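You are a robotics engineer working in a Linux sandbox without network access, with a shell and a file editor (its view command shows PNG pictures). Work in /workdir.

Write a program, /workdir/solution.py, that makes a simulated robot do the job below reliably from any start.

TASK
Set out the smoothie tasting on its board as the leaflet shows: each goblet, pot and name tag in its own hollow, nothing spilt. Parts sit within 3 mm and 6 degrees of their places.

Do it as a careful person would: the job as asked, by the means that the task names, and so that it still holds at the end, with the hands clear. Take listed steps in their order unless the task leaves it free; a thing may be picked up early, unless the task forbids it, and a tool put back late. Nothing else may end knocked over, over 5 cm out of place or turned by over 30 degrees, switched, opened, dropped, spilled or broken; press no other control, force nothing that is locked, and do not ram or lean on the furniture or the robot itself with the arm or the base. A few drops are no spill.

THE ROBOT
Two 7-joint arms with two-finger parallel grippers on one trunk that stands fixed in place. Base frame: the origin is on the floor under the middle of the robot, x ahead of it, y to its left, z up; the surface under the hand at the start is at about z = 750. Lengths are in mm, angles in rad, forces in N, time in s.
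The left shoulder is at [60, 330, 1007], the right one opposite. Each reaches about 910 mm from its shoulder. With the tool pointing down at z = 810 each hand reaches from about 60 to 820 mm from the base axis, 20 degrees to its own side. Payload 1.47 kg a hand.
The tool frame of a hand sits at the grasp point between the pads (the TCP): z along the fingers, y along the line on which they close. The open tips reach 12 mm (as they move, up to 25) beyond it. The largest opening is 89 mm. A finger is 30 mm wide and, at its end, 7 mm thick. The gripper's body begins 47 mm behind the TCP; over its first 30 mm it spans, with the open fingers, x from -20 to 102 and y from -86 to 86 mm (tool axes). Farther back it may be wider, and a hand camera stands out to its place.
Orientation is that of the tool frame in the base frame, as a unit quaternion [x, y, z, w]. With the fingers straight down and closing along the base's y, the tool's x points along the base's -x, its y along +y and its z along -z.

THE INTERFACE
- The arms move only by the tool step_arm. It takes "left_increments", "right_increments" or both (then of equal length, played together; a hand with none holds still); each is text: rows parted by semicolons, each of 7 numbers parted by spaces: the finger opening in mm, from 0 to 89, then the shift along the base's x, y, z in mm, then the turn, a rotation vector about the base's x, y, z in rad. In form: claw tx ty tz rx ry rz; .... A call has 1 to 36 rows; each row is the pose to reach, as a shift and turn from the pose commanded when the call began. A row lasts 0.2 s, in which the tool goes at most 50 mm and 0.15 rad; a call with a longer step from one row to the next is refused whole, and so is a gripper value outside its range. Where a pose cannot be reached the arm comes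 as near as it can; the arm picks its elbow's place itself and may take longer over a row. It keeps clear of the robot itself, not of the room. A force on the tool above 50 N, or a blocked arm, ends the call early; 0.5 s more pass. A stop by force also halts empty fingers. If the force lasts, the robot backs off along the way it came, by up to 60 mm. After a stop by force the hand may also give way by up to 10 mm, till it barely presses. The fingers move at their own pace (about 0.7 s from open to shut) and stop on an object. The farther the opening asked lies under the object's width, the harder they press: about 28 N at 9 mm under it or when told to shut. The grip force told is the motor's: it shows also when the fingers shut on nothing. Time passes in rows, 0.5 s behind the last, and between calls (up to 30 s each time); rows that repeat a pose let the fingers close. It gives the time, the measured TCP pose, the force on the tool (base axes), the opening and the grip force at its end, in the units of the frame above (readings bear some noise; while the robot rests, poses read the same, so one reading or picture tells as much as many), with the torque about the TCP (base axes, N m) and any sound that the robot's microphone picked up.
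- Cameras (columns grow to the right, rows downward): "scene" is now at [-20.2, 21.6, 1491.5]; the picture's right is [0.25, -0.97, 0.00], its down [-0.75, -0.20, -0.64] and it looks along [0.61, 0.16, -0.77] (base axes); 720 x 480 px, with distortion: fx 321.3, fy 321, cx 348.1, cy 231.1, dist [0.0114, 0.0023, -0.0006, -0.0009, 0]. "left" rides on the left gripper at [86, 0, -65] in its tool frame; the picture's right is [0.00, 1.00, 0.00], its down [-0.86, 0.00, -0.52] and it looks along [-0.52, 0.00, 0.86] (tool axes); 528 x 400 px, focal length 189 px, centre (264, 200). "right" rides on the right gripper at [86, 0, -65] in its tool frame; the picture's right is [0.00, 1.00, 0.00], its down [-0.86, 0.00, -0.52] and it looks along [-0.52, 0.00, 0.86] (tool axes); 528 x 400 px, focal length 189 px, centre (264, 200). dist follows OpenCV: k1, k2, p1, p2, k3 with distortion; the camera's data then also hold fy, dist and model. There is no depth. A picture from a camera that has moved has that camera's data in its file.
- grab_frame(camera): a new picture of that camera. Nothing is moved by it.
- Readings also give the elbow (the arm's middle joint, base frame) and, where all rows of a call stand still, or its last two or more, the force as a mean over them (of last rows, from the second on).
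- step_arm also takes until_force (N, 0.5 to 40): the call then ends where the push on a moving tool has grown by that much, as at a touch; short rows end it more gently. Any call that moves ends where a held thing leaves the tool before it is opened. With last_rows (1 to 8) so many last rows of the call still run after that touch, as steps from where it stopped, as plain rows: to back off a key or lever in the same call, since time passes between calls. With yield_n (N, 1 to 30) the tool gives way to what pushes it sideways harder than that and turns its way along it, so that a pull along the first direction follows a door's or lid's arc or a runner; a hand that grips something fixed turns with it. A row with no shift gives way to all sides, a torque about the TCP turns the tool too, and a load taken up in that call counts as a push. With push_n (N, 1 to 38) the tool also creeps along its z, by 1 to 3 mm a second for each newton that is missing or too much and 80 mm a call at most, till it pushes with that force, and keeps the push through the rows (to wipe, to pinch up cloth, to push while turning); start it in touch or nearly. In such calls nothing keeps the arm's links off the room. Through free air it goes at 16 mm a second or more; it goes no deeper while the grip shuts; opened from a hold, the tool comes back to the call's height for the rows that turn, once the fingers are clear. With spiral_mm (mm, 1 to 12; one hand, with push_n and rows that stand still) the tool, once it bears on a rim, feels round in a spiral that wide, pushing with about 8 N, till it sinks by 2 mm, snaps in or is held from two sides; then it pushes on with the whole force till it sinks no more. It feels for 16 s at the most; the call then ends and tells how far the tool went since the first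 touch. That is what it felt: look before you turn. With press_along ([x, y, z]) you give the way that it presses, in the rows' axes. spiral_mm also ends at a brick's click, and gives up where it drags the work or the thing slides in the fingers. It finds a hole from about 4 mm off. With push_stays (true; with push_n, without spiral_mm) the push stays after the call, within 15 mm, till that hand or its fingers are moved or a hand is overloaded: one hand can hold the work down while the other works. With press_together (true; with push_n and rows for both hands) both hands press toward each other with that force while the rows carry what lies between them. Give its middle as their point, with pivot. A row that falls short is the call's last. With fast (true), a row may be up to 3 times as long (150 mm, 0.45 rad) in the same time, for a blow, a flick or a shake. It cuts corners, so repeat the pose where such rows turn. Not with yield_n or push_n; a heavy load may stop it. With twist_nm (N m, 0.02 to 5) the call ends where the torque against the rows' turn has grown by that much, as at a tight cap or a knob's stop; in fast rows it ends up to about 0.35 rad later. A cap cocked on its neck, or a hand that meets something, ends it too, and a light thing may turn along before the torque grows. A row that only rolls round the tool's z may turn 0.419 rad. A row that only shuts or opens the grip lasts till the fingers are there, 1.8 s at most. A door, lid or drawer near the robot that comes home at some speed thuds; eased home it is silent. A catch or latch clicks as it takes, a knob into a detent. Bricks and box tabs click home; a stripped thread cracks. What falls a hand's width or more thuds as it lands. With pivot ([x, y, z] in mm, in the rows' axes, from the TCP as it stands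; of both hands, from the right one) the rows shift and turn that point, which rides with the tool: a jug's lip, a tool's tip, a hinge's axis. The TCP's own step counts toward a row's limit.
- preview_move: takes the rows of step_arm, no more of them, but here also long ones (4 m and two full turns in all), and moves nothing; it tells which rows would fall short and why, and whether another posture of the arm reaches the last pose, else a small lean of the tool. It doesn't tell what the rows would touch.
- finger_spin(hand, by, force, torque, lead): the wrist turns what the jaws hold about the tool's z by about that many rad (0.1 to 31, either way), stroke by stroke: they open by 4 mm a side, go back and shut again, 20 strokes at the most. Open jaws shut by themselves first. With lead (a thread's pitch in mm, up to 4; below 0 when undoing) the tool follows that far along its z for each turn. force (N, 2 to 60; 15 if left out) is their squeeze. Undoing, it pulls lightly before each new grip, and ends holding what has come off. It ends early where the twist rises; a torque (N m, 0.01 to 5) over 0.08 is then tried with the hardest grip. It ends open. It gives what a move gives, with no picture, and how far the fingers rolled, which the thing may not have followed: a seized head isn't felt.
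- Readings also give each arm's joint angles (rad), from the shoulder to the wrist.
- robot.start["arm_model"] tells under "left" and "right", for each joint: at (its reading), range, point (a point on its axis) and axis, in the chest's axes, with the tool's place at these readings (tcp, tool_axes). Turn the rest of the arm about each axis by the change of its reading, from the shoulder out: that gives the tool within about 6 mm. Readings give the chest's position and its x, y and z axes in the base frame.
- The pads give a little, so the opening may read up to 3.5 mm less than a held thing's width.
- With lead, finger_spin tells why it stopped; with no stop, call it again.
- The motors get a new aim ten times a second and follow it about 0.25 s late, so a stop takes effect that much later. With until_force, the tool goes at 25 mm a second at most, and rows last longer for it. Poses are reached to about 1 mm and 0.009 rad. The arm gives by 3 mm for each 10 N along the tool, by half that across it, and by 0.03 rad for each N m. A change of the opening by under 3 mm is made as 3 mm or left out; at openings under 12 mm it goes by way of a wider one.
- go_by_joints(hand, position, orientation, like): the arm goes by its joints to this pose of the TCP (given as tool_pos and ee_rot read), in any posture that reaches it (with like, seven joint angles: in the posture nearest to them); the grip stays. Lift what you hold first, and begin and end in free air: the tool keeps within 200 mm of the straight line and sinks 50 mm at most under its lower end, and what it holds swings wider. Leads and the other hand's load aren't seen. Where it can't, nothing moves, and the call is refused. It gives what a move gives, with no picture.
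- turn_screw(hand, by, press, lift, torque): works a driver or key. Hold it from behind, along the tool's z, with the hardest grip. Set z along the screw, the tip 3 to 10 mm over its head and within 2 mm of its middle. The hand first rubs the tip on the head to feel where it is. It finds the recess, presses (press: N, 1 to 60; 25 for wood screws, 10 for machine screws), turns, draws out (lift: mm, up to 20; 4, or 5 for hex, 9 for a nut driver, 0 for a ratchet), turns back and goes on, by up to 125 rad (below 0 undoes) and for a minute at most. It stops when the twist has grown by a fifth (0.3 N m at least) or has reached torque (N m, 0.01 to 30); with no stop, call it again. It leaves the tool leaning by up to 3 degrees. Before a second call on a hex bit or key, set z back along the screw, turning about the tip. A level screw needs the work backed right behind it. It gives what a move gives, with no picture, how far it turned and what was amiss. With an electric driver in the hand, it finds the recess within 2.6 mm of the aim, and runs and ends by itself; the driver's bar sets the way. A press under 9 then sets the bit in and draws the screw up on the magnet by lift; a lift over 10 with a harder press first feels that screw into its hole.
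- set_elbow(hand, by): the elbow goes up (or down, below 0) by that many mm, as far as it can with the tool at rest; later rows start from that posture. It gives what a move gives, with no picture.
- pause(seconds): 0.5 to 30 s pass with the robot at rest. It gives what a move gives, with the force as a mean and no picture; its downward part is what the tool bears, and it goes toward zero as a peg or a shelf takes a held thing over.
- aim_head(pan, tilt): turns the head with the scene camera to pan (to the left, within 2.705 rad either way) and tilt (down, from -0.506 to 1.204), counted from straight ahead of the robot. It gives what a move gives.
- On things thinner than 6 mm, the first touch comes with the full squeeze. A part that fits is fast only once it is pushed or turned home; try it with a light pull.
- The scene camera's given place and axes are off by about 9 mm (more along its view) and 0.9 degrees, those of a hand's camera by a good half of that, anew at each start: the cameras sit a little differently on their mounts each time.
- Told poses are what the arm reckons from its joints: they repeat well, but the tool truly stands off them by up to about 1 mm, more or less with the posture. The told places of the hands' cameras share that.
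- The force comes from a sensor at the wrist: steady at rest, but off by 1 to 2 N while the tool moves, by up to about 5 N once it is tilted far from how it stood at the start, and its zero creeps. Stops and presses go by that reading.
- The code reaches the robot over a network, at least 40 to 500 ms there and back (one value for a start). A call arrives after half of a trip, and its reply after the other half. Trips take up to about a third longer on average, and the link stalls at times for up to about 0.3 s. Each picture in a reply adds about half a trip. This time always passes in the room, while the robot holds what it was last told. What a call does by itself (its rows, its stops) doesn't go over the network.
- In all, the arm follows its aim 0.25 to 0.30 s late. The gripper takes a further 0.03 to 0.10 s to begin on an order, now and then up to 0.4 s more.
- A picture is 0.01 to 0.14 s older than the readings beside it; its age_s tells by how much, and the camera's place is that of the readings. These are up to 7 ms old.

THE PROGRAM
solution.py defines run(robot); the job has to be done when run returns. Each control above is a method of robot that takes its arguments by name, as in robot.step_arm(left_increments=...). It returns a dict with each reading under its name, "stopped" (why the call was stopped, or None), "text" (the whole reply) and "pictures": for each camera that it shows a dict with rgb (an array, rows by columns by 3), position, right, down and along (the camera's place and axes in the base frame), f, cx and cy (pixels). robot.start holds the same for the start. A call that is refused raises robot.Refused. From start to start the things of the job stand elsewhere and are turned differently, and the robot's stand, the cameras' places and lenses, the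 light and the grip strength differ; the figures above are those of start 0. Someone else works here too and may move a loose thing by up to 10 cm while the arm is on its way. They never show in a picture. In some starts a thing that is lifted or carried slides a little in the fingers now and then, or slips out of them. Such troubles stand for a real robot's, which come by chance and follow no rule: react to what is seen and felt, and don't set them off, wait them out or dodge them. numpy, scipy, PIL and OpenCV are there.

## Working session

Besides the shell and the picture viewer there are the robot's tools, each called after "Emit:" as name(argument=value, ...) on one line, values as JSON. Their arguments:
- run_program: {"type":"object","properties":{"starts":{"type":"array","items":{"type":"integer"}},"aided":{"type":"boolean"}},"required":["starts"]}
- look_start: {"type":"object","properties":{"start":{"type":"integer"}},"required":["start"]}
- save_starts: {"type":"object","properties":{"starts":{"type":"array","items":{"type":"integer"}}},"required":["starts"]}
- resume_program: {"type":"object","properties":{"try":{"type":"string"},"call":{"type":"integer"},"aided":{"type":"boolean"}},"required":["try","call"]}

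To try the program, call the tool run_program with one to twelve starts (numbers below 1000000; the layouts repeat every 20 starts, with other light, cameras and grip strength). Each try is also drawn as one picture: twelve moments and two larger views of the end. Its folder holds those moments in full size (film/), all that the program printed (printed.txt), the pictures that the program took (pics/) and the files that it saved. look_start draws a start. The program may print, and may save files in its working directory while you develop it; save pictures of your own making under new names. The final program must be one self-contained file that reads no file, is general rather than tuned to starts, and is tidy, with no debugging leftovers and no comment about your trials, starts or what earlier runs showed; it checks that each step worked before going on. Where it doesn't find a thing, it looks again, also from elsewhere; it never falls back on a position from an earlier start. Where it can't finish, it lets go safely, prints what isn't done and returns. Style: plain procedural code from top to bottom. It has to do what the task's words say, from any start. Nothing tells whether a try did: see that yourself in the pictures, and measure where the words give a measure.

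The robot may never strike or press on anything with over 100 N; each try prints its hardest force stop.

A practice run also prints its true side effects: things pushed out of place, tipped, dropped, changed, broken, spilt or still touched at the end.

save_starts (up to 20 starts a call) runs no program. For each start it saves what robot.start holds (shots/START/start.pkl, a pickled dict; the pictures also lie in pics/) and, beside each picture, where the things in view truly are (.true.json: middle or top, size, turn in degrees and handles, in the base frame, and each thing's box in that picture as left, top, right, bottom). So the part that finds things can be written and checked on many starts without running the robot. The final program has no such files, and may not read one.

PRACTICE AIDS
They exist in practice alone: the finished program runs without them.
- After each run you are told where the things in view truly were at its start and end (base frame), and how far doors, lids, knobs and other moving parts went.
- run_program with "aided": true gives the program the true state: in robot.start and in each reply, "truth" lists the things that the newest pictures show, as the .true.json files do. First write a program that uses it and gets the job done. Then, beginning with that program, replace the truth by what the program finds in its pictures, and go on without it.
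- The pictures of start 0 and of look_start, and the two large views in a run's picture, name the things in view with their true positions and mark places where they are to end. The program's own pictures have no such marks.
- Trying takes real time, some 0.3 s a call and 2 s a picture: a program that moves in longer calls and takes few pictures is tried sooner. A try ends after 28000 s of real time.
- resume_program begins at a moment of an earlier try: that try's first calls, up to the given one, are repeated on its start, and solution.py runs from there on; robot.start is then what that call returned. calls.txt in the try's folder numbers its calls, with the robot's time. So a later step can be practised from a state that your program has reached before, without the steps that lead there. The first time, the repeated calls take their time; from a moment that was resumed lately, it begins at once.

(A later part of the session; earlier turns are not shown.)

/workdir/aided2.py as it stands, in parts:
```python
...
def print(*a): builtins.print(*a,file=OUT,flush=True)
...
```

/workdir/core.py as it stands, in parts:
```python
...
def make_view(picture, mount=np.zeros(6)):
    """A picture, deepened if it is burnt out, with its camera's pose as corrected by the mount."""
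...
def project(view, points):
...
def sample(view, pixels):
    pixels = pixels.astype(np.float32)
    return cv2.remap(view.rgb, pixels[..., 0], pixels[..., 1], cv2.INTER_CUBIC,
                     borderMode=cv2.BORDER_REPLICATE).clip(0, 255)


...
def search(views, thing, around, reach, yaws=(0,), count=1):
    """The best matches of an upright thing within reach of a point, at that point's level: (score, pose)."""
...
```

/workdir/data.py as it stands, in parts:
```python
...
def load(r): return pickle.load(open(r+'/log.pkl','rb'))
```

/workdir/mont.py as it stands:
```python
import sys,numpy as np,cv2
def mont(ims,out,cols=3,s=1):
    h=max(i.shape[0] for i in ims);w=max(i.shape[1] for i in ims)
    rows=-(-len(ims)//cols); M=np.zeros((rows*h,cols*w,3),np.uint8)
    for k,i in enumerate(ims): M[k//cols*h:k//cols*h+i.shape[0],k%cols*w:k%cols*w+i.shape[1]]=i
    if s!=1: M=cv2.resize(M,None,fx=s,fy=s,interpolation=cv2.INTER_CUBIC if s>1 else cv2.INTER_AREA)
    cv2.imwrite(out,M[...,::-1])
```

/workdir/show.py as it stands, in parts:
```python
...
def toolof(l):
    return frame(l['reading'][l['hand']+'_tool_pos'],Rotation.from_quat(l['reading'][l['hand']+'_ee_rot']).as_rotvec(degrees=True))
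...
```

Emit:
run_program(starts=[11,120,122,123,128,130,133,134,135,131], aided=true)

```text
start 11: the program ran to its end; ended at 378 s after 325 calls; force stops 0; side effects: none; picture: runs/013_start11/film.png
truly, at the start (base frame, mm): tasting board middle [446.0, 169.0, 761.0], turned -90.0 degrees; red-stemmed goblet middle [614.0, 494.0, 806.0], turned -90.0 degrees; date pot middle [524.0, -159.0, 769.0], turned -90.0 degrees; date name tag middle [620.0, -66.0, 776.0], turned -90.0 degrees; blue-stemmed goblet middle [499.0, 404.0, 806.0], turned -90.0 degrees; sesame pot middle [652.0, -159.0, 769.0], turned -90.0 degrees; sesame name tag middle [458.0, -66.0, 776.0], turned -90.0 degrees; green-stemmed goblet middle [614.0, 404.0, 806.0], turned -90.0 degrees; mango pot middle [460.0, -159.0, 769.0], turned -90.0 degrees; mango name tag middle [566.0, -66.0, 776.0], turned -90.0 degrees; yellow-stemmed goblet middle [499.0, 494.0, 806.0], turned -90.0 degrees; berry pot middle [588.0, -159.0, 769.0], turned -90.0 degrees; berry name tag middle [512.0, -66.0, 776.0], turned -90.0 degrees; garnish tray middle [556.0, -111.0, 757.0], turned -90.0 degrees; goblet tray middle [556.0, 449.0, 756.0], turned -90.0 degrees; smoothie tasting leaflet middle [806.0, 169.0, 883.0], turned -90.0 degrees
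truly, at the end (base frame, mm): tasting board middle [446.0, 169.0, 761.0], turned -90.0 degrees; red-stemmed goblet middle [496.0, 274.0, 815.0], turned -90.0 degrees; date pot middle [431.0, 274.0, 778.0], turned -90.0 degrees; date name tag middle [382.0, 273.0, 785.0], turned -90.0 degrees; blue-stemmed goblet middle [496.0, 204.0, 815.0], turned -90.0 degrees; sesame pot middle [430.0, 205.0, 778.0], turned -89.0 degrees; sesame name tag middle [382.0, 204.0, 785.0], turned -90.0 degrees; green-stemmed goblet middle [495.0, 133.0, 815.0], turned -90.0 degrees; mango pot middle [431.0, 134.0, 778.0], turned -90.0 degrees; mango name tag middle [381.0, 134.0, 785.0], turned -90.0 degrees; yellow-stemmed goblet middle [497.0, 63.0, 815.0], turned -90.0 degrees; berry pot middle [431.0, 64.0, 778.0], turned -90.0 degrees; berry name tag middle [381.0, 64.0, 785.0], turned -90.0 degrees; goblet tray middle [556.0, 449.0, 756.0], turned -90.0 degrees
The tasting is set out.

start 120: the program ran to its end; ended at 432 s after 300 calls; force stops 0; side effects: none; picture: runs/013_start120/film.png
truly, at the start (base frame, mm): tasting board middle [496.0, 219.0, 761.0], turned -90.0 degrees; red-stemmed goblet middle [664.0, 544.0, 806.0], turned -90.0 degrees; date pot middle [574.0, -109.0, 769.0], turned -90.0 degrees; date name tag middle [670.0, -16.0, 776.0], turned -90.0 degrees; blue-stemmed goblet middle [549.0, 454.0, 806.0], turned -90.0 degrees; sesame pot middle [702.0, -109.0, 769.0], turned -90.0 degrees; sesame name tag middle [508.0, -16.0, 776.0], turned -90.0 degrees; green-stemmed goblet middle [664.0, 454.0, 806.0], turned -90.0 degrees; mango pot middle [510.0, -109.0, 769.0], turned -90.0 degrees; mango name tag middle [616.0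, -16.0, 776.0], turned -90.0 degrees; yellow-stemmed goblet middle [549.0, 544.0, 806.0], turned -90.0 degrees; berry pot middle [638.0, -109.0, 769.0], turned -90.0 degrees; berry name tag middle [562.0, -16.0, 776.0], turned -90.0 degrees; garnish tray middle [606.0, -61.0, 757.0], turned -90.0 degrees; goblet tray middle [606.0, 499.0, 756.0], turned -90.0 degrees
truly, at the end (base frame, mm): tasting board middle [496.0, 219.0, 761.0], turned -90.0 degrees; red-stemmed goblet middle [546.0, 324.0, 815.0], turned -90.0 degrees; date pot middle [481.0, 324.0, 778.0], turned -90.0 degrees; date name tag middle [431.0, 324.0, 785.0], turned -90.0 degrees; blue-stemmed goblet middle [546.0, 254.0, 815.0], turned -90.0 degrees; sesame pot middle [480.0, 254.0, 778.0], turned -87.0 degrees; sesame name tag middle [432.0, 254.0, 785.0], turned -90.0 degrees; green-stemmed goblet middle [546.0, 183.0, 815.0], turned -90.0 degrees; mango pot middle [480.0, 184.0, 778.0], turned -90.0 degrees; mango name tag middle [432.0, 184.0, 785.0], turned -90.0 degrees; yellow-stemmed goblet middle [546.0, 113.0, 815.0], turned -90.0 degrees; berry pot middle [481.0, 114.0, 778.0], turned -90.0 degrees; berry name tag middle [432.0, 114.0, 785.0], turned -90.0 degrees; goblet tray middle [606.0, 499.0, 756.0], turned -90.0 degrees
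The tasting is set out.

start 122: the program ran to its end; ended at 395 s after 321 calls; force stops 0; side effects: none; picture: runs/013_start122/film.png
truly, at the start (base frame, mm): tasting board middle [396.0, 119.0, 761.0], turned -90.0 degrees; red-stemmed goblet middle [564.0, 444.0, 806.0], turned -90.0 degrees; date pot middle [474.0, -209.0, 769.0], turned -90.0 degrees; date name tag middle [570.0, -116.0, 776.0], turned -90.0 degrees; blue-stemmed goblet middle [449.0, 354.0, 806.0], turned -90.0 degrees; sesame pot middle [602.0, -209.0, 769.0], turned -90.0 degrees; sesame name tag middle [408.0, -116.0, 776.0], turned -90.0 degrees; green-stemmed goblet middle [564.0, 354.0, 806.0], turned -90.0 degrees; mango pot middle [410.0, -209.0, 769.0], turned -90.0 degrees; mango name tag middle [516.0, -116.0, 776.0], turned -90.0 degrees; yellow-stemmed goblet middle [449.0, 444.0, 806.0], turned -90.0 degrees; berry pot middle [538.0, -209.0, 769.0], turned -90.0 degrees; berry name tag middle [462.0, -116.0, 776.0], turned -90.0 degrees; garnish tray middle [506.0, -161.0, 757.0], turned -90.0 degrees; smoothie tasting leaflet middle [756.0, 119.0, 883.0], turned -90.0 degrees; goblet tray middle [506.0, 399.0, 756.0], turned -90.0 degrees
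truly, at the end (base frame, mm): tasting board middle [396.0, 119.0, 761.0], turned -90.0 degrees; red-stemmed goblet middle [446.0, 224.0, 815.0], turned -90.0 degrees; date pot middle [381.0, 224.0, 778.0], turned -90.0 degrees; date name tag middle [332.0, 224.0, 785.0], turned -90.0 degrees; blue-stemmed goblet middle [447.0, 154.0, 815.0], turned -90.0 degrees; sesame pot middle [381.0, 154.0, 778.0], turned -90.0 degrees; sesame name tag middle [332.0, 154.0, 785.0], turned -90.0 degrees; green-stemmed goblet middle [446.0, 84.0, 815.0], turned -90.0 degrees; mango pot middle [381.0, 83.0, 778.0], turned -82.0 degrees; mango name tag middle [332.0, 85.0, 785.0], turned -90.0 degrees; yellow-stemmed goblet middle [446.0, 14.0, 815.0], turned -90.0 degrees; berry pot middle [379.0, 14.0, 778.0], turned -90.0 degrees; berry name tag middle [332.0, 14.0, 785.0], turned -90.0 degrees; goblet tray middle [506.0, 399.0, 756.0], turned -90.0 degrees; garnish tray middle [506.0, -161.0, 757.0], turned -90.0 degrees
The tasting is set out.

start 123: the program ran to its end; ended at 464 s after 314 calls; force stops 0; side effects: none; picture: runs/013_start123/film.png
truly, at the start (base frame, mm): tasting board middle [496.0, 69.0, 761.0], turned -90.0 degrees; red-stemmed goblet middle [664.0, 394.0, 806.0], turned -90.0 degrees; date pot middle [574.0, -259.0, 769.0], turned -90.0 degrees; date name tag middle [670.0, -166.0, 776.0], turned -90.0 degrees; blue-stemmed goblet middle [549.0, 304.0, 806.0], turned -90.0 degrees; sesame pot middle [702.0, -259.0, 769.0], turned -90.0 degrees; sesame name tag middle [508.0, -166.0, 776.0], turned -90.0 degrees; green-stemmed goblet middle [664.0, 304.0, 806.0], turned -90.0 degrees; mango pot middle [510.0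, -259.0, 769.0], turned -90.0 degrees; mango name tag middle [616.0, -166.0, 776.0], turned -90.0 degrees; yellow-stemmed goblet middle [549.0, 394.0, 806.0], turned -90.0 degrees; berry pot middle [638.0, -259.0, 769.0], turned -90.0 degrees; berry name tag middle [562.0, -166.0, 776.0], turned -90.0 degrees; garnish tray middle [606.0, -211.0, 757.0], turned -90.0 degrees
truly, at the end (base frame, mm): tasting board middle [496.0, 69.0, 761.0], turned -90.0 degrees; red-stemmed goblet middle [546.0, 174.0, 815.0], turned -95.0 degrees; date pot middle [481.0, 174.0, 778.0], turned -90.0 degrees; date name tag middle [433.0, 174.0, 785.0], turned -90.0 degrees; blue-stemmed goblet middle [546.0, 104.0, 815.0], turned -90.0 degrees; sesame pot middle [480.0, 104.0, 778.0], turned -99.0 degrees; sesame name tag middle [432.0, 103.0, 785.0], turned -90.0 degrees; green-stemmed goblet middle [547.0, 34.0, 815.0], turned -90.0 degrees; mango pot middle [481.0, 34.0, 778.0], turned -84.0 degrees; mango name tag middle [432.0, 35.0, 785.0], turned -90.0 degrees; yellow-stemmed goblet middle [546.0, -37.0, 815.0], turned -91.0 degrees; berry pot middle [481.0, -36.0, 778.0], turned -90.0 degrees; berry name tag middle [433.0, -36.0, 785.0], turned -90.0 degrees; goblet tray middle [606.0, 349.0, 756.0], turned -90.0 degrees
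The tasting is set out.

start 128: the program ran to its end; ended at 389 s after 304 calls; force stops 0; side effects: none; picture: runs/013_start128/film.png
truly, at the start (base frame, mm): tasting board middle [546.0, 69.0, 761.0], turned -90.0 degrees; red-stemmed goblet middle [714.0, 394.0, 806.0], turned -90.0 degrees; date pot middle [624.0, -259.0, 769.0], turned -90.0 degrees; date name tag middle [720.0, -166.0, 776.0], turned -90.0 degrees; blue-stemmed goblet middle [599.0, 304.0, 806.0], turned -90.0 degrees; sesame pot middle [752.0, -259.0, 769.0], turned -90.0 degrees; sesame name tag middle [558.0, -166.0, 776.0], turned -90.0 degrees; green-stemmed goblet middle [714.0, 304.0, 806.0], turned -90.0 degrees; mango pot middle [560.0, -259.0, 769.0], turned -90.0 degrees; mango name tag middle [666.0, -166.0, 776.0], turned -90.0 degrees; yellow-stemmed goblet middle [599.0, 394.0, 806.0], turned -90.0 degrees; berry pot middle [688.0, -259.0, 769.0], turned -90.0 degrees; berry name tag middle [612.0, -166.0, 776.0], turned -90.0 degrees; garnish tray middle [656.0, -211.0, 757.0], turned -90.0 degrees
truly, at the end (base frame, mm): tasting board middle [546.0, 69.0, 761.0], turned -90.0 degrees; red-stemmed goblet middle [596.0, 174.0, 815.0], turned -90.0 degrees; date pot middle [531.0, 174.0, 778.0], turned -90.0 degrees; date name tag middle [481.0, 174.0, 785.0], turned -90.0 degrees; blue-stemmed goblet middle [595.0, 103.0, 815.0], turned -90.0 degrees; sesame pot middle [530.0, 104.0, 778.0], turned -95.0 degrees; sesame name tag middle [482.0, 104.0, 785.0], turned -90.0 degrees; green-stemmed goblet middle [596.0, 33.0, 815.0], turned -84.0 degrees; mango pot middle [531.0, 33.0, 778.0], turned -90.0 degrees; mango name tag middle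 [481.0, 34.0, 785.0], turned -90.0 degrees; yellow-stemmed goblet middle [596.0, -36.0, 815.0], turned -91.0 degrees; berry pot middle [531.0, -36.0, 778.0], turned -90.0 degrees; berry name tag middle [482.0, -36.0, 785.0], turned -90.0 degrees; goblet tray middle [656.0, 349.0, 756.0], turned -90.0 degrees
The tasting is set out.

start 130: the program ran to its end; ended at 420 s after 311 calls; force stops 0; side effects: none; picture: runs/013_start130/film.png
truly, at the start (base frame, mm): tasting board middle [446.0, 69.0, 761.0], turned -90.0 degrees; red-stemmed goblet middle [614.0, 394.0, 806.0], turned -90.0 degrees; date pot middle [524.0, -259.0, 769.0], turned -90.0 degrees; date name tag middle [620.0, -166.0, 776.0], turned -90.0 degrees; blue-stemmed goblet middle [499.0, 304.0, 806.0], turned -90.0 degrees; sesame pot middle [652.0, -259.0, 769.0], turned -90.0 degrees; sesame name tag middle [458.0, -166.0, 776.0], turned -90.0 degrees; green-stemmed goblet middle [614.0, 304.0, 806.0], turned -90.0 degrees; mango pot middle [460.0, -259.0, 769.0], turned -90.0 degrees; mango name tag middle [566.0, -166.0, 776.0], turned -90.0 degrees; yellow-stemmed goblet middle [499.0, 394.0, 806.0], turned -90.0 degrees; berry pot middle [588.0, -259.0, 769.0], turned -90.0 degrees; berry name tag middle [512.0, -166.0, 776.0], turned -90.0 degrees; garnish tray middle [556.0, -211.0, 757.0], turned -90.0 degrees
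truly, at the end (base frame, mm): tasting board middle [446.0, 69.0, 761.0], turned -90.0 degrees; red-stemmed goblet middle [496.0, 174.0, 815.0], turned -90.0 degrees; date pot middle [430.0, 174.0, 778.0], turned -90.0 degrees; date name tag middle [382.0, 174.0, 785.0], turned -90.0 degrees; blue-stemmed goblet middle [496.0, 103.0, 815.0], turned -90.0 degrees; sesame pot middle [431.0, 105.0, 778.0], turned -90.0 degrees; sesame name tag middle [383.0, 104.0, 785.0], turned -90.0 degrees; green-stemmed goblet middle [496.0, 34.0, 815.0], turned -90.0 degrees; mango pot middle [431.0, 34.0, 778.0], turned -89.0 degrees; mango name tag middle [382.0, 34.0, 785.0], turned -90.0 degrees; yellow-stemmed goblet middle [497.0, -36.0, 815.0], turned -90.0 degrees; berry pot middle [431.0, -36.0, 778.0], turned -90.0 degrees; berry name tag middle [382.0, -37.0, 785.0], turned -90.0 degrees; goblet tray middle [556.0, 349.0, 756.0], turned -90.0 degrees; garnish tray middle [556.0, -211.0, 757.0], turned -90.0 degrees
The tasting is set out.

start 133: the program ran to its end; ended at 385 s after 321 calls; force stops 0; side effects: none; picture: runs/013_start133/film.png
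truly, at the start (base frame, mm): tasting board middle [396.0, 19.0, 761.0], turned -90.0 degrees; red-stemmed goblet middle [564.0, 344.0, 806.0], turned -90.0 degrees; date pot middle [474.0, -309.0, 769.0], turned -90.0 degrees; date name tag middle [570.0, -216.0, 776.0], turned -90.0 degrees; blue-stemmed goblet middle [449.0, 254.0, 806.0], turned -90.0 degrees; sesame pot middle [602.0, -309.0, 769.0], turned -90.0 degrees; sesame name tag middle [408.0, -216.0, 776.0], turned -90.0 degrees; green-stemmed goblet middle [564.0, 254.0, 806.0], turned -90.0 degrees; mango pot middle [410.0, -309.0, 769.0], turned -90.0 degrees; mango name tag middle [516.0, -216.0, 776.0], turned -90.0 degrees; yellow-stemmed goblet middle [449.0, 344.0, 806.0], turned -90.0 degrees; berry pot middle [538.0, -309.0, 769.0], turned -90.0 degrees; berry name tag middle [462.0, -216.0, 776.0], turned -90.0 degrees; smoothie tasting leaflet middle [756.0, 19.0, 883.0], turned -90.0 degrees; goblet tray middle [506.0, 299.0, 756.0], turned -90.0 degrees; garnish tray middle [506.0, -261.0, 757.0], turned -90.0 degrees
truly, at the end (base frame, mm): tasting board middle [396.0, 19.0, 761.0], turned -90.0 degrees; red-stemmed goblet middle [446.0, 124.0, 815.0], turned -89.0 degrees; date pot middle [380.0, 124.0, 778.0], turned -90.0 degrees; date name tag middle [331.0, 124.0, 785.0], turned -90.0 degrees; blue-stemmed goblet middle [446.0, 53.0, 815.0], turned -90.0 degrees; sesame pot middle [380.0, 53.0, 778.0], turned -89.0 degrees; sesame name tag middle [331.0, 54.0, 785.0], turned -90.0 degrees; green-stemmed goblet middle [446.0, -16.0, 815.0], turned -90.0 degrees; mango pot middle [380.0, -16.0, 778.0], turned -91.0 degrees; mango name tag middle [332.0, -16.0, 785.0],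 turned -90.0 degrees; yellow-stemmed goblet middle [447.0, -86.0, 815.0], turned -90.0 degrees; berry pot middle [381.0, -86.0, 778.0], turned -89.0 degrees; berry name tag middle [332.0, -86.0, 785.0], turned -90.0 degrees; goblet tray middle [506.0, 299.0, 756.0], turned -90.0 degrees; garnish tray middle [506.0, -261.0, 757.0], turned -90.0 degrees
The tasting is set out.

start 134: the program ran to its end; ended at 417 s after 315 calls; force stops 0; side effects: none; picture: runs/013_start134/film.png
truly, at the start (base frame, mm): tasting board middle [539.0, 114.0, 761.0], turned -89.0 degrees; red-stemmed goblet middle [714.0, 444.0, 806.0], turned -90.0 degrees; date pot middle [624.0, -209.0, 769.0], turned -90.0 degrees; date name tag middle [720.0, -116.0, 776.0], turned -90.0 degrees; blue-stemmed goblet middle [599.0, 354.0, 806.0], turned -90.0 degrees; sesame pot middle [752.0, -209.0, 769.0], turned -90.0 degrees; sesame name tag middle [558.0, -116.0, 776.0], turned -90.0 degrees; green-stemmed goblet middle [714.0, 354.0, 806.0], turned -90.0 degrees; mango pot middle [560.0, -209.0, 769.0], turned -90.0 degrees; mango name tag middle [666.0, -116.0, 776.0], turned -90.0 degrees; yellow-stemmed goblet middle [599.0, 444.0, 806.0], turned -90.0 degrees; berry pot middle [688.0, -209.0, 769.0], turned -90.0 degrees; berry name tag middle [612.0, -116.0, 776.0], turned -90.0 degrees; garnish tray middle [656.0, -161.0, 757.0], turned -90.0 degrees; goblet tray middle [656.0, 399.0, 756.0], turned -90.0 degrees
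truly, at the end (base frame, mm): tasting board middle [539.0, 114.0, 761.0], turned -89.0 degrees; red-stemmed goblet middle [587.0, 221.0, 815.0], turned -89.0 degrees; date pot middle [521.0, 219.0, 778.0], turned -88.0 degrees; date name tag middle [472.0, 218.0, 785.0], turned -89.0 degrees; blue-stemmed goblet middle [588.0, 150.0, 815.0], turned -88.0 degrees; sesame pot middle [522.0, 149.0, 778.0], turned -89.0 degrees; sesame name tag middle [474.0, 147.0, 785.0], turned -89.0 degrees; green-stemmed goblet middle [590.0, 80.0, 815.0], turned -93.0 degrees; mango pot middle [525.0, 79.0, 778.0], turned -87.0 degrees; mango name tag middle [476.0, 77.0, 785.0], turned -88.0 degrees; yellow-stemmed goblet middle [592.0, 11.0, 815.0], turned -88.0 degrees; berry pot middle [526.0, 9.0, 778.0], turned -89.0 degrees; berry name tag middle [478.0, 8.0, 785.0], turned -89.0 degrees; goblet tray middle [656.0, 399.0, 756.0], turned -90.0 degrees
The tasting is set out.

start 135: the program ran to its end; ended at 374 s after 295 calls; force stops 0; side effects: none; picture: runs/013_start135/film.png
truly, at the start (base frame, mm): tasting board middle [384.0, 167.0, 761.0], turned -89.0 degrees; red-stemmed goblet middle [564.0, 494.0, 806.0], turned -90.0 degrees; date pot middle [474.0, -159.0, 769.0], turned -90.0 degrees; date name tag middle [570.0, -66.0, 776.0], turned -90.0 degrees; blue-stemmed goblet middle [449.0, 404.0, 806.0], turned -90.0 degrees; sesame pot middle [602.0, -159.0, 769.0], turned -90.0 degrees; sesame name tag middle [408.0, -66.0, 776.0], turned -90.0 degrees; green-stemmed goblet middle [564.0, 404.0, 806.0], turned -90.0 degrees; mango pot middle [410.0, -159.0, 769.0], turned -90.0 degrees; mango name tag middle [516.0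, -66.0, 776.0], turned -90.0 degrees; yellow-stemmed goblet middle [449.0, 494.0, 806.0], turned -90.0 degrees; berry pot middle [538.0, -159.0, 769.0], turned -90.0 degrees; berry name tag middle [462.0, -66.0, 776.0], turned -90.0 degrees; garnish tray middle [506.0, -111.0, 757.0], turned -90.0 degrees
truly, at the end (base frame, mm): tasting board middle [384.0, 167.0, 761.0], turned -89.0 degrees; red-stemmed goblet middle [432.0, 273.0, 815.0], turned -89.0 degrees; date pot middle [366.0, 272.0, 778.0], turned -90.0 degrees; date name tag middle [318.0, 271.0, 785.0], turned -89.0 degrees; blue-stemmed goblet middle [433.0, 202.0, 815.0], turned -86.0 degrees; sesame pot middle [368.0, 201.0, 778.0], turned -80.0 degrees; sesame name tag middle [319.0, 201.0, 785.0], turned -89.0 degrees; green-stemmed goblet middle [434.0, 132.0, 815.0], turned -89.0 degrees; mango pot middle [369.0, 131.0, 778.0], turned -89.0 degrees; mango name tag middle [320.0, 132.0, 785.0], turned -89.0 degrees; yellow-stemmed goblet middle [434.0, 62.0, 815.0], turned -89.0 degrees; berry pot middle [370.0, 61.0, 778.0], turned -89.0 degrees; berry name tag middle [320.0, 61.0, 785.0], turned -89.0 degrees; goblet tray middle [506.0, 449.0, 756.0], turned -90.0 degrees
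The tasting is set out.

start 131: the program ran to its end; ended at 381 s after 315 calls; force stops 0; side effects: none; picture: runs/013_start131/film.png
truly, at the start (base frame, mm): tasting board middle [446.0, 169.0, 761.0], turned -90.0 degrees; red-stemmed goblet middle [614.0, 494.0, 806.0], turned -90.0 degrees; date pot middle [524.0, -159.0, 769.0], turned -90.0 degrees; date name tag middle [620.0, -66.0, 776.0], turned -90.0 degrees; blue-stemmed goblet middle [499.0, 404.0, 806.0], turned -90.0 degrees; sesame pot middle [652.0, -159.0, 769.0], turned -90.0 degrees; sesame name tag middle [458.0, -66.0, 776.0], turned -90.0 degrees; green-stemmed goblet middle [614.0, 404.0, 806.0], turned -90.0 degrees; mango pot middle [460.0, -159.0, 769.0], turned -90.0 degrees; mango name tag middle [566.0, -66.0, 776.0], turned -90.0 degrees; yellow-stemmed goblet middle [499.0, 494.0, 806.0], turned -90.0 degrees; berry pot middle [588.0, -159.0, 769.0], turned -90.0 degrees; berry name tag middle [512.0, -66.0, 776.0], turned -90.0 degrees; garnish tray middle [556.0, -111.0, 757.0], turned -90.0 degrees; smoothie tasting leaflet middle [806.0, 169.0, 883.0], turned -90.0 degrees; goblet tray middle [556.0, 449.0, 756.0], turned -90.0 degrees
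truly, at the end (base frame, mm): tasting board middle [446.0, 169.0, 761.0], turned -90.0 degrees; red-stemmed goblet middle [497.0, 274.0, 815.0], turned -90.0 degrees; date pot middle [431.0, 274.0, 778.0], turned -90.0 degrees; date name tag middle [382.0, 273.0, 785.0], turned -90.0 degrees; blue-stemmed goblet middle [496.0, 204.0, 815.0], turned -89.0 degrees; sesame pot middle [431.0, 205.0, 778.0], turned -90.0 degrees; sesame name tag middle [382.0, 204.0, 785.0], turned -90.0 degrees; green-stemmed goblet middle [496.0, 134.0, 815.0], turned -90.0 degrees; mango pot middle [430.0, 135.0, 778.0], turned -91.0 degrees; mango name tag middle [382.0, 134.0, 785.0], turned -90.0 degrees; yellow-stemmed goblet middle [496.0, 65.0, 815.0], turned -90.0 degrees; berry pot middle [431.0, 64.0, 778.0], turned -90.0 degrees; berry name tag middle [382.0, 65.0, 785.0], turned -90.0 degrees; goblet tray middle [556.0, 449.0, 756.0], turned -90.0 degrees
The tasting is set out.
```

```bash
cd /workdir; grep '!!\|inspect\|cpu' runs/013_*/out.txt | sed 's/runs.013_start//; s/.out.txt//' | cut -c1-190; grep -h touch runs/013_*/out.txt | awk '{for(i=1;i<=NF;i++) if($i=="home") print $(i+1)}' | sort -n | awk '{a[NR]=$1} END{print a[1],a[int(NR*.1)],a[int(NR/2)],a[int(NR*.9)],a[NR]}'
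```

```text
11:193 t232 !! locate ['scan'] ('tag', 'blue') True [-0.9, -5.9, -0.1] [1.06]
11:193 t232 !! locate ['scan'] ('tag', 'green') True [-0.3, -3.1, 0.0] [1.23]
11:216 t257 !! locate ['scan'] ('tag', 'red') False None [0.82]
11:220 t261 !! locate ['scan'] ('tag', 'red') False None [0.73]
11:224 t265 !! locate ['scan'] ('tag', 'red') False None [0.83]
11:324 t375 !! locate [] ('pot', 'red') True [-5.4, -0.8, 0.0] [0.91]
11:324 t375    inspect [] [np.float64(1.6), np.float64(1.7), np.float64(3.1), np.float64(1.8), np.float64(0.5), np.float64(1.0), np.float64(0.2), np.float64(1.0), np.float64(2.0), np.float64
11:325 t378 cpu 18.128514788
120:136 t208 !! MOVED sesame pot [702.0, -109.0, 769.0] -> [703.0, -79.0, 769.0] -87.0 0 ['set_out', 'pick']
120:137 t208 !! failed pick 61.9
120:299 t429    inspect [] [np.float64(0.7), np.float64(1.7), np.float64(2.1), np.float64(0.9), np.float64(0.2), np.float64(1.6), np.float64(0.6), np.float64(1.3), np.float64(0.5), np.float6
120:300 t432 cpu 13.958882187
122:208 t262 !! touch True above home 9.7 [-1.0, -0.6, 0.0]
122:211 t265 !! touch True above home 9.6 [-1.0, -0.4, -0.2]
122:320 t392    inspect [] [np.float64(0.3), np.float64(1.2), np.float64(1.3), np.float64(0.7), np.float64(0.6), np.float64(1.1), np.float64(0.9), np.float64(0.6), np.float64(0.3), np.float6
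122:321 t395 cpu 15.012002751
123:34 t60 !! STOP ['set_out', 'carry'] stopped in row 5 (left hand): the held thing left the tool; the commanded pose is now the measured one
123:34 t60 !! failed carry 0.0
123:84 t130 !! locate ['scan'] ('goblet', 'yellow') True [-1.4, 3.6, 0.2] [1.0]
123:302 t447 !! touch True above home 3.8 [0.1, 0.6, 0.1]
123:313 t461    inspect [] [np.float64(0.5), np.float64(0.6), np.float64(1.0), np.float64(1.2), np.float64(1.0), np.float64(0.9), np.float64(0.1), np.float64(0.9), np.float64(0.9), np.float6
123:314 t464 cpu 14.054617855
128:118 t163 !! locate ['scan'] ('pot', 'blue') True [-3.6, -1.8, 0.0] [1.27]
128:118 t163 !! locate ['scan'] ('tag', 'red') True [-2.8, -3.1, -0.0] [1.6]
128:118 t163 !! locate ['scan'] ('tag', 'blue') True [-1.3, -3.1, -0.1] [1.05]
128:143 t192 !! locate ['scan'] ('tag', 'green') True [-0.8, -3.8, -0.1] [1.13]
128:189 t250 !! locate ['scan'] ('tag', 'blue') True [-0.8, -3.3, -0.1] [1.03]
128:206 t270 !! touch True above home 9.0 [-0.2, -0.1, -0.6]
128:303 t386    inspect [] [np.float64(1.6), np.float64(1.3), np.float64(1.0), np.float64(0.6), np.float64(1.5), np.float64(1.7), np.float64(1.2), np.float64(1.3), np.float64(0.1), np.float6
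128:304 t389 cpu 13.694255677
130:231 t314 !! locate ['scan'] ('tag', 'blue') False None [0.8]
130:233 t316 !! locate ['survey', 'scan'] ('tag', 'blue') False None [0.78]
130:235 t318 !! locate ['survey', 'scan'] ('tag', 'blue') False None [0.84]
130:239 t323 !! locate ['survey', 'scan'] ('tag', 'blue') False None [0.7]
130:241 t326 !! locate ['survey', 'scan'] ('tag', 'blue') False None [0.78]
130:243 t328 !! locate ['survey', 'scan'] ('tag', 'blue') False None [0.67]
130:310 t416 !! locate [] ('tag', 'yellow') True [-0.5, 3.3, -0.0] [0.77]
130:310 t416    inspect [] [np.float64(1.5), np.float64(0.6), np.float64(0.8), np.float64(2.7), np.float64(0.8), np.float64(0.8), np.float64(0.3), np.float64(0.8), np.float64(1.9), np.float6
130:311 t420 cpu 21.373630135
131:105 t139 !! board True [0.46, 0.51, 0.37, 0.42]
131:183 t230 !! touch True above home 9.5 [-0.1, -0.2, -0.3]
131:186 t234 !! touch True above home 10.0 [-0.4, -0.4, -0.6]
131:314 t378    inspect [] [np.float64(1.2), np.float64(1.2), np.float64(2.7), np.float64(2.8), np.float64(0.9), np.float64(1.2), np.float64(2.1), np.float64(2.2), np.float64(3.0), np.float6
131:315 t381 cpu 18.477643376
133:181 t232 !! touch True above home 9.9 [0.0, -0.2, -0.3]
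133:184 t235 !! touch True above home 10.3 [0.3, 0.5, -0.2]
133:320 t382    inspect [] [np.float64(1.4), np.float64(1.9), np.float64(1.4), np.float64(0.8), np.float64(0.7), np.float64(0.7), np.float64(0.3), np.float64(3.1), np.float64(1.4), np.float6
133:321 t385 cpu 14.359635726
134:163 t231 !! MOVED mango pot [560.0, -209.0, 769.0] -> [611.0, -191.0, 769.0] -89.0 0 ['set_out', 'pick']
134:164 t231 !! locate ['pick', 'stayed'] ('pot', 'green') False None [0.22]
134:164 t231 !! failed pick 61.6
134:314 t414    inspect [] [np.float64(1.0), np.float64(0.4), np.float64(0.6), np.float64(0.7), np.float64(1.4), np.float64(0.5), np.float64(0.6), np.float64(0.4), np.float64(1.1), np.float6
134:315 t417 cpu 14.339229688
135:294 t371    inspect [] [np.float64(1.5), np.float64(0.8), np.float64(1.9), np.float64(0.5), np.float64(0.1), np.float64(0.4), np.float64(0.4), np.float64(2.1), np.float64(1.2), np.float6
135:295 t374 cpu 14.509000266000001
-1.4 -0.5 0.5 1.9 10.3
```

```bash
cd /workdir; sed -n '/^19[5-9] \|^2[01][0-9] /p' runs/013_start122/out.txt | cut -c1-190; echo; sed -n '/^17[5-9] \|^19[0-3] \|^18. /p' runs/013_start133/out.txt | cut -c1-190; echo;  sed -n '/^22[7-9] \|^2[34][0-9] /p' runs/013_start130/out.txt | cut -c1-150; python3 show.py 50 013_start130:231,233,235,239,241,243 013_start11:216,220; cp pics/b.png pics/a.png
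```

```text
195 t246    locate ['pick', 'stayed'] ('pot', 'yellow') True [0.1, -0.3, 0.2] [1.48]
197 t247    locate ['pick', 'stayed'] ('pot', 'yellow') True [0.3, -0.5, 0.3] [1.48]
199 t249    locate ['pick', 'stayed'] ('pot', 'yellow') True [-0.0, -0.6, 0.2] [1.47]
203 t257    held  rel hollow [-0.3, 0.1, 60.4] turn [0.0, 0.4, 0.1] err [-1.5, 1.2, 1.3] 0 q 0.86 w 41.6 F [-0.8, 0.0, -0.2]
205 t258    held  rel hollow [-0.4, -0.6, 20.9] turn [-0.3, -0.2, 0.2] err [-1.8, 0.5, 2.0] 0 q 0.65 w 41.6 F [-0.5, -0.4, -0.4]
207 t259    held  rel hollow [0.5, -0.1, 19.8] turn [-0.3, -0.1, -0.4] err [-1.8, 0.0, 1.8] 0 q 0.67 w 41.6 F [-0.3, -0.2, -0.4]
208 t262 !! touch True above home 9.7 [-1.0, -0.6, 0.0]
210 t263    held  rel hollow [0.3, -0.5, 21.8] turn [-0.3, -0.1, -0.4] err [-2.0, -0.4, 0.8] 0 q 0.71 w 41.6 F [-0.7, -0.7, -0.7]
211 t265 !! touch True above home 9.6 [-1.0, -0.4, -0.2]
213 t266    held  rel hollow [0.6, -0.6, 24.0] turn [-0.4, -0.0, -0.4] err [-1.7, -0.4, 1.1] 0 q 0.75 w 41.6 F [-0.5, -0.3, -0.8]
215 t268    held  rel hollow [-1.0, 0.4, 19.8] turn [-0.1, 0.2, 0.2] err [-1.2, -0.6, 0.8] 0 q 0.69 w 41.6 F [-0.4, -0.3, -0.7]
217 t269    held  rel hollow [-2.0, -0.1, 20.2] turn [-0.6, 0.1, 0.0] err [-1.3, 0.1, 1.2] 0 q 0.57 w 41.6 F [-0.6, -0.2, -0.5]
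218 t272    touch True above home 1.6 [-0.5, 0.0, -0.1]
219 t272    held sunk rel hollow [-1.4, -0.5, 0.2] turn [-1.1, 0.6, 0.1] err [-0.6, -0.1, 0.2] 0 q 0.53 w 41.6 F [-0.5, 0.0, -0.1]

176 t227    held  rel hollow [0.2, 0.9, 58.5] turn [0.3, -0.5, -0.0] err [-1.0, 0.9, -0.4] 0 q 0.96 w 41.7 F [0.2, 0.0, -0.4]
178 t228    held  rel hollow [-0.4, -1.1, 20.1] turn [-0.4, 0.0, -0.1] err [-0.4, -0.0, 1.1] 1 q 0.9 w 41.7 F [0.7, 0.2, -0.2]
180 t230    held  rel hollow [0.3, 0.5, 21.0] turn [0.4, -0.2, 0.0] err [-0.8, 1.4, 2.1] 1 q 0.86 w 41.7 F [-0.1, 0.1, -0.7]
181 t232 !! touch True above home 9.9 [0.0, -0.2, -0.3]
183 t233    held  rel hollow [0.3, 0.3, 24.3] turn [0.4, -0.2, -0.0] err [-0.7, 1.2, 2.3] 1 q 0.88 w 41.7 F [0.3, -0.2, 0.0]
184 t235 !! touch True above home 10.3 [0.3, 0.5, -0.2]
186 t236    held  rel hollow [0.0, 0.9, 26.1] turn [0.5, -0.1, -0.0] err [-1.0, 1.8, 1.1] 1 q 0.84 w 41.7 F [0.3, -0.2, -0.2]
188 t237    held  rel hollow [-1.7, -0.7, 19.7] turn [-0.5, -0.1, -0.0] err [-0.7, 1.4, 2.7] 1 q 0.82 w 41.7 F [0.3, -0.4, -0.1]
190 t239    held  rel hollow [-0.9, 0.4, 20.9] turn [-0.1, -0.2, -0.1] err [-0.9, 1.4, 2.0] 1 q 0.82 w 41.7 F [0.5, 0.2, -0.1]
192 t240    held  rel hollow [-2.2, -1.0, 19.6] turn [-0.4, -0.1, -0.0] err [-1.2, 1.1, 2.6] 1 q 0.78 w 41.7 F [0.7, 0.4, -0.2]

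227 t307    locate ['stayed'] ('tag', 'red') True [-0.9, -0.5, -0.3] [1.26]
227 t307 == ok ('tag', 'red') [0.0, 0.0, 0.0] (0, -90.0)
227 t307    plan ('right', 0, 0, 66)
231 t314 !! locate ['scan'] ('tag', 'blue') False None [0.8]
233 t316 !! locate ['survey', 'scan'] ('tag', 'blue') False None [0.78]
233 t316    survey ('right', 20, 270) 11
235 t318 !! locate ['survey', 'scan'] ('tag', 'blue') False None [0.84]
235 t318    survey ('right', 120, 330) 11
239 t323 !! locate ['survey', 'scan'] ('tag', 'blue') False None [0.7]
239 t323    survey ('left', 20, 270) 11
241 t326 !! locate ['survey', 'scan'] ('tag', 'blue') False None [0.78]
241 t326    survey ('left', 120, 330) 11
243 t328 !! locate ['survey', 'scan'] ('tag', 'blue') False None [0.67]
243 t328    survey ('left', -90, 270) 11
245 t331    locate ['survey', 'scan'] ('tag', 'blue') True [-0.1, 1.2, -0.1] [1.02]
245 t331    survey ('left', 0, 0) 12
245 t331    plan ('left', 0, 0, 66)
247 t333    locate ['scan'] ('tag', 'blue') True [0.7, 0.2, -0.1] [1.09]
247 t333    plan ('left', 0, 0, 66)
249 t336    locate ['pick', 'stayed'] ('tag', 'blue') True [0.4, 0.0, -0.4] [1.6]
```

View /workdir/pics/a.png

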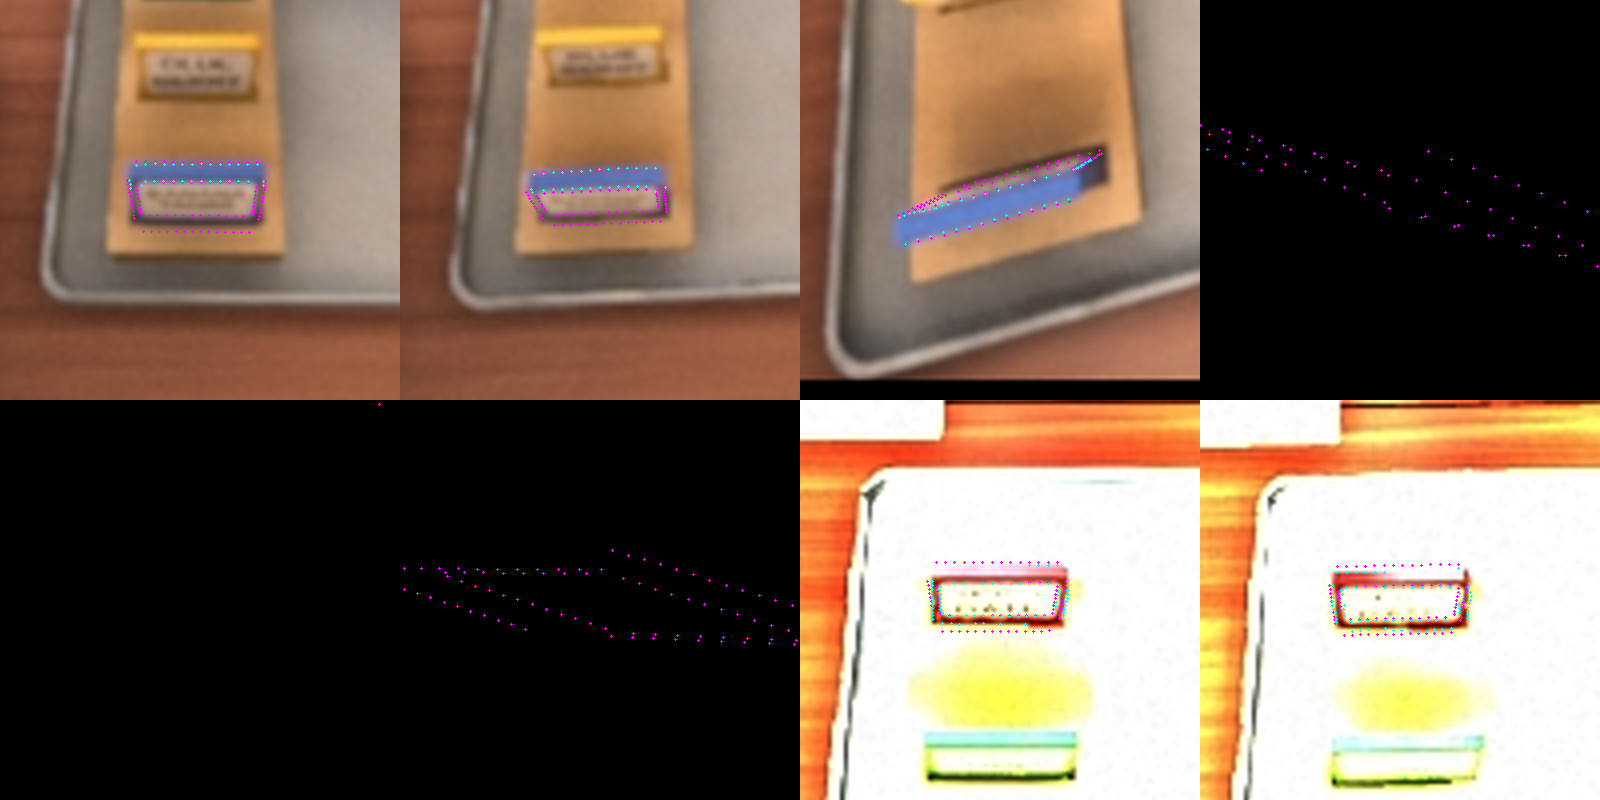

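```bash
cd /workdir; cat > bias.py <<'E'
import re,sys,glob,collections,numpy as np,ast
D=collections.defaultdict(list)
for f in sum([glob.glob(f'runs/{a}/out.txt') for a in sys.argv[1:]],[]):
    cur=[]
    for l in open(f):
        m=re.search(r'held  rel hollow (\[.*?\]) turn .*? err (\[.*?\])',l)
        if m and ast.literal_eval(m[1])[2]<30: cur.append(ast.literal_eval(m[2]))
        m=re.search(r"== ok (\(.*?\))",l)
        if m and cur: D[m[1]].append(np.mean(cur,0)); cur=[]
for k in sorted(D): a=np.array(D[k]); print(k,len(a),a.mean(0).round(2),a.std(0).round(2))
E
python3 bias.py '013*'; echo; python3 bias.py '012*'
cat > wb.py <<'E'
from show import *
import glob
for f in sorted(glob.glob('runs/01[23]*/log.pkl')):
    L=pickle.load(open(f,'rb')); s=f[9:-8]
    for h in ('right','left'):
        C=[l for l in L if l['hand']==h and l['stack'][-1]=='calibrate'][:3]; n=[l for l in L if l['hand']==h and l['mount'] is not None][0]
        cs=[];fs=[]
        for l in C:
            v=make_view(l['pic'],n['mount']); v.rgb=l['pic']['rgb'].astype(np.float32)
            g=np.stack(np.meshgrid(np.linspace(-75,75,20),np.linspace(-135,135,30),[0]),-1).reshape(20,30,3)+n['board'][:3,3]
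            cs.append(np.median(sample(v,project(v,g)).reshape(-1,3),0))
            t=toolof(l); p=np.array([[[15,sg*48,z] for z in range(-15,10,2)] for sg in (-1,1)],float)@t[:3,:3].T+t[:3,3]
            fs.append(np.median(sample(v,project(v,p)).reshape(-1,3),0))
        c=np.median(cs,0);fi=np.median(fs,0)
        s+=' | %3.0f %.2f %.2f  f %3.0f %.2f %.2f'%(c[1],c[0]/c[1],c[2]/c[1],fi[1],fi[0]/fi[1],fi[2]/fi[1])
    print(s)
E
python3 wb.py
```

```text
('goblet', 'blue') 10 [ 0.01  0.39 -0.07] [0.52 0.55 0.47]
('goblet', 'green') 10 [-0.08  0.04  0.25] [0.25 0.44 0.43]
('goblet', 'red') 10 [ 0.13 -0.08  0.33] [0.68 0.5  0.76]
('goblet', 'yellow') 10 [-0.09  1.36  0.34] [0.39 5.12 0.77]
('pot', 'blue') 10 [-0.1   0.18  0.5 ] [0.43 0.38 0.44]
('pot', 'green') 10 [-0.73  0.43  1.13] [0.41 0.51 0.6 ]
('pot', 'red') 10 [-0.64 -0.01  0.57] [0.52 0.3  0.39]
('pot', 'yellow') 10 [-0.99  0.1   0.95] [0.46 0.26 0.28]
('tag', 'blue') 10 [ 0.24  0.02 -0.31] [0.31 0.35 0.4 ]
('tag', 'green') 10 [ 0.45 -0.04 -0.28] [0.29 0.31 0.3 ]
('tag', 'red') 10 [ 0.11 -0.09 -0.24] [0.38 0.34 0.4 ]
('tag', 'yellow') 10 [ 0.35  0.17 -0.06] [0.58 0.29 0.42]

('goblet', 'blue') 12 [-0.06  0.27  0.05] [0.27 0.86 0.51]
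('goblet', 'green') 12 [-0.14 -0.22  0.23] [0.26 0.41 0.5 ]
('goblet', 'red') 12 [-0.01  0.06  0.09] [0.34 0.61 0.54]
('goblet', 'yellow') 12 [-0.01 -0.37  0.5 ] [0.21 0.62 0.53]
('pot', 'blue') 11 [-0.44  0.11  0.55] [0.43 0.32 0.38]
('pot', 'green') 12 [-0.77  0.02  0.77] [0.33 0.36 0.38]
('pot', 'red') 12 [ 0.37  0.15 -0.81] [0.69 0.24 0.9 ]
('pot', 'yellow') 12 [-0.1  -0.02 -0.22] [0.46 0.34 1.08]
('tag', 'blue') 11 [ 0.12 -0.17 -0.33] [0.29 0.27 0.28]
('tag', 'green') 11 [ 0.29 -0.03 -0.29] [0.24 0.36 0.34]
('tag', 'red') 12 [ 0.19 -0.18 -0.12] [0.35 0.36 0.26]
('tag', 'yellow') 11 [ 0.28 -0.11 -0.27] [0.31 0.42 0.26]
start102 | 184 1.28 0.65  f  55 1.07 0.98 | 172 1.30 0.66  f  44 1.21 0.87
start103 | 190 1.29 0.64  f  51 1.12 0.96 | 195 1.28 0.65  f  42 1.20 0.87
start104 | 215 1.18 0.65  f  53 1.18 0.94 | 170 1.29 0.65  f  35 1.26 0.90
start106 | 174 1.34 0.65  f  49 1.15 0.95 | 172 1.25 0.67  f  30 1.26 0.85
start107 | 187 1.25 0.64  f  49 1.09 0.94 | 168 1.23 0.66  f  39 1.16 0.82
start109 | 164 1.27 0.65  f  46 1.16 0.93 | 168 1.30 0.65  f  42 1.21 0.84
start11 | 255 1.00 1.00  f 128 1.11 0.99 | 160 1.30 0.66  f  37 1.23 0.86
start112 | 163 1.32 0.62  f  40 1.23 0.93 | 146 1.34 0.61  f  30 1.26 0.86
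start117 | 185 1.29 0.64  f  51 1.10 0.95 | 169 1.29 0.64  f  37 1.18 0.80
start118 | 192 1.30 0.65  f  54 1.11 0.95 | 170 1.26 0.68  f  43 1.15 0.83
start119 | 187 1.25 0.67  f  54 1.03 1.04 | 164 1.36 0.64  f  44 1.25 0.83
start5 | 206 1.23 0.68  f  50 1.08 1.04 | 167 1.25 0.66  f  35 1.16 0.87
start11 | 255 1.00 1.00  f 122 1.14 0.95 | 159 1.30 0.66  f  36 1.24 0.85
start120 | 203 1.21 0.68  f  56 1.12 0.94 | 168 1.27 0.66  f  38 1.19 0.83
start122 | 177 1.28 0.64  f  53 1.15 0.93 | 164 1.31 0.62  f  32 1.26 0.87
start123 | 188 1.30 0.64  f  48 1.21 0.94 | 170 1.33 0.63  f  38 1.27 0.80
start128 | 151 1.33 0.64  f  36 1.14 0.98 | 166 1.34 0.63  f  36 1.22 0.80
start130 | 160 1.42 0.62  f  46 1.22 0.89 | 157 1.29 0.65  f  33 1.26 0.82
start131 | 172 1.31 0.63  f  45 1.14 0.98 | 193 1.31 0.62  f  47 1.24 0.80
start133 | 152 1.25 0.65  f  37 1.20 0.85 | 158 1.29 0.63  f  37 1.17 0.83
start134 | 185 1.30 0.65  f  51 1.10 0.96 | 188 1.30 0.65  f  45 1.17 0.80
start135 | 162 1.29 0.62  f  44 1.13 0.91 | 181 1.25 0.66  f  40 1.18 0.83
```

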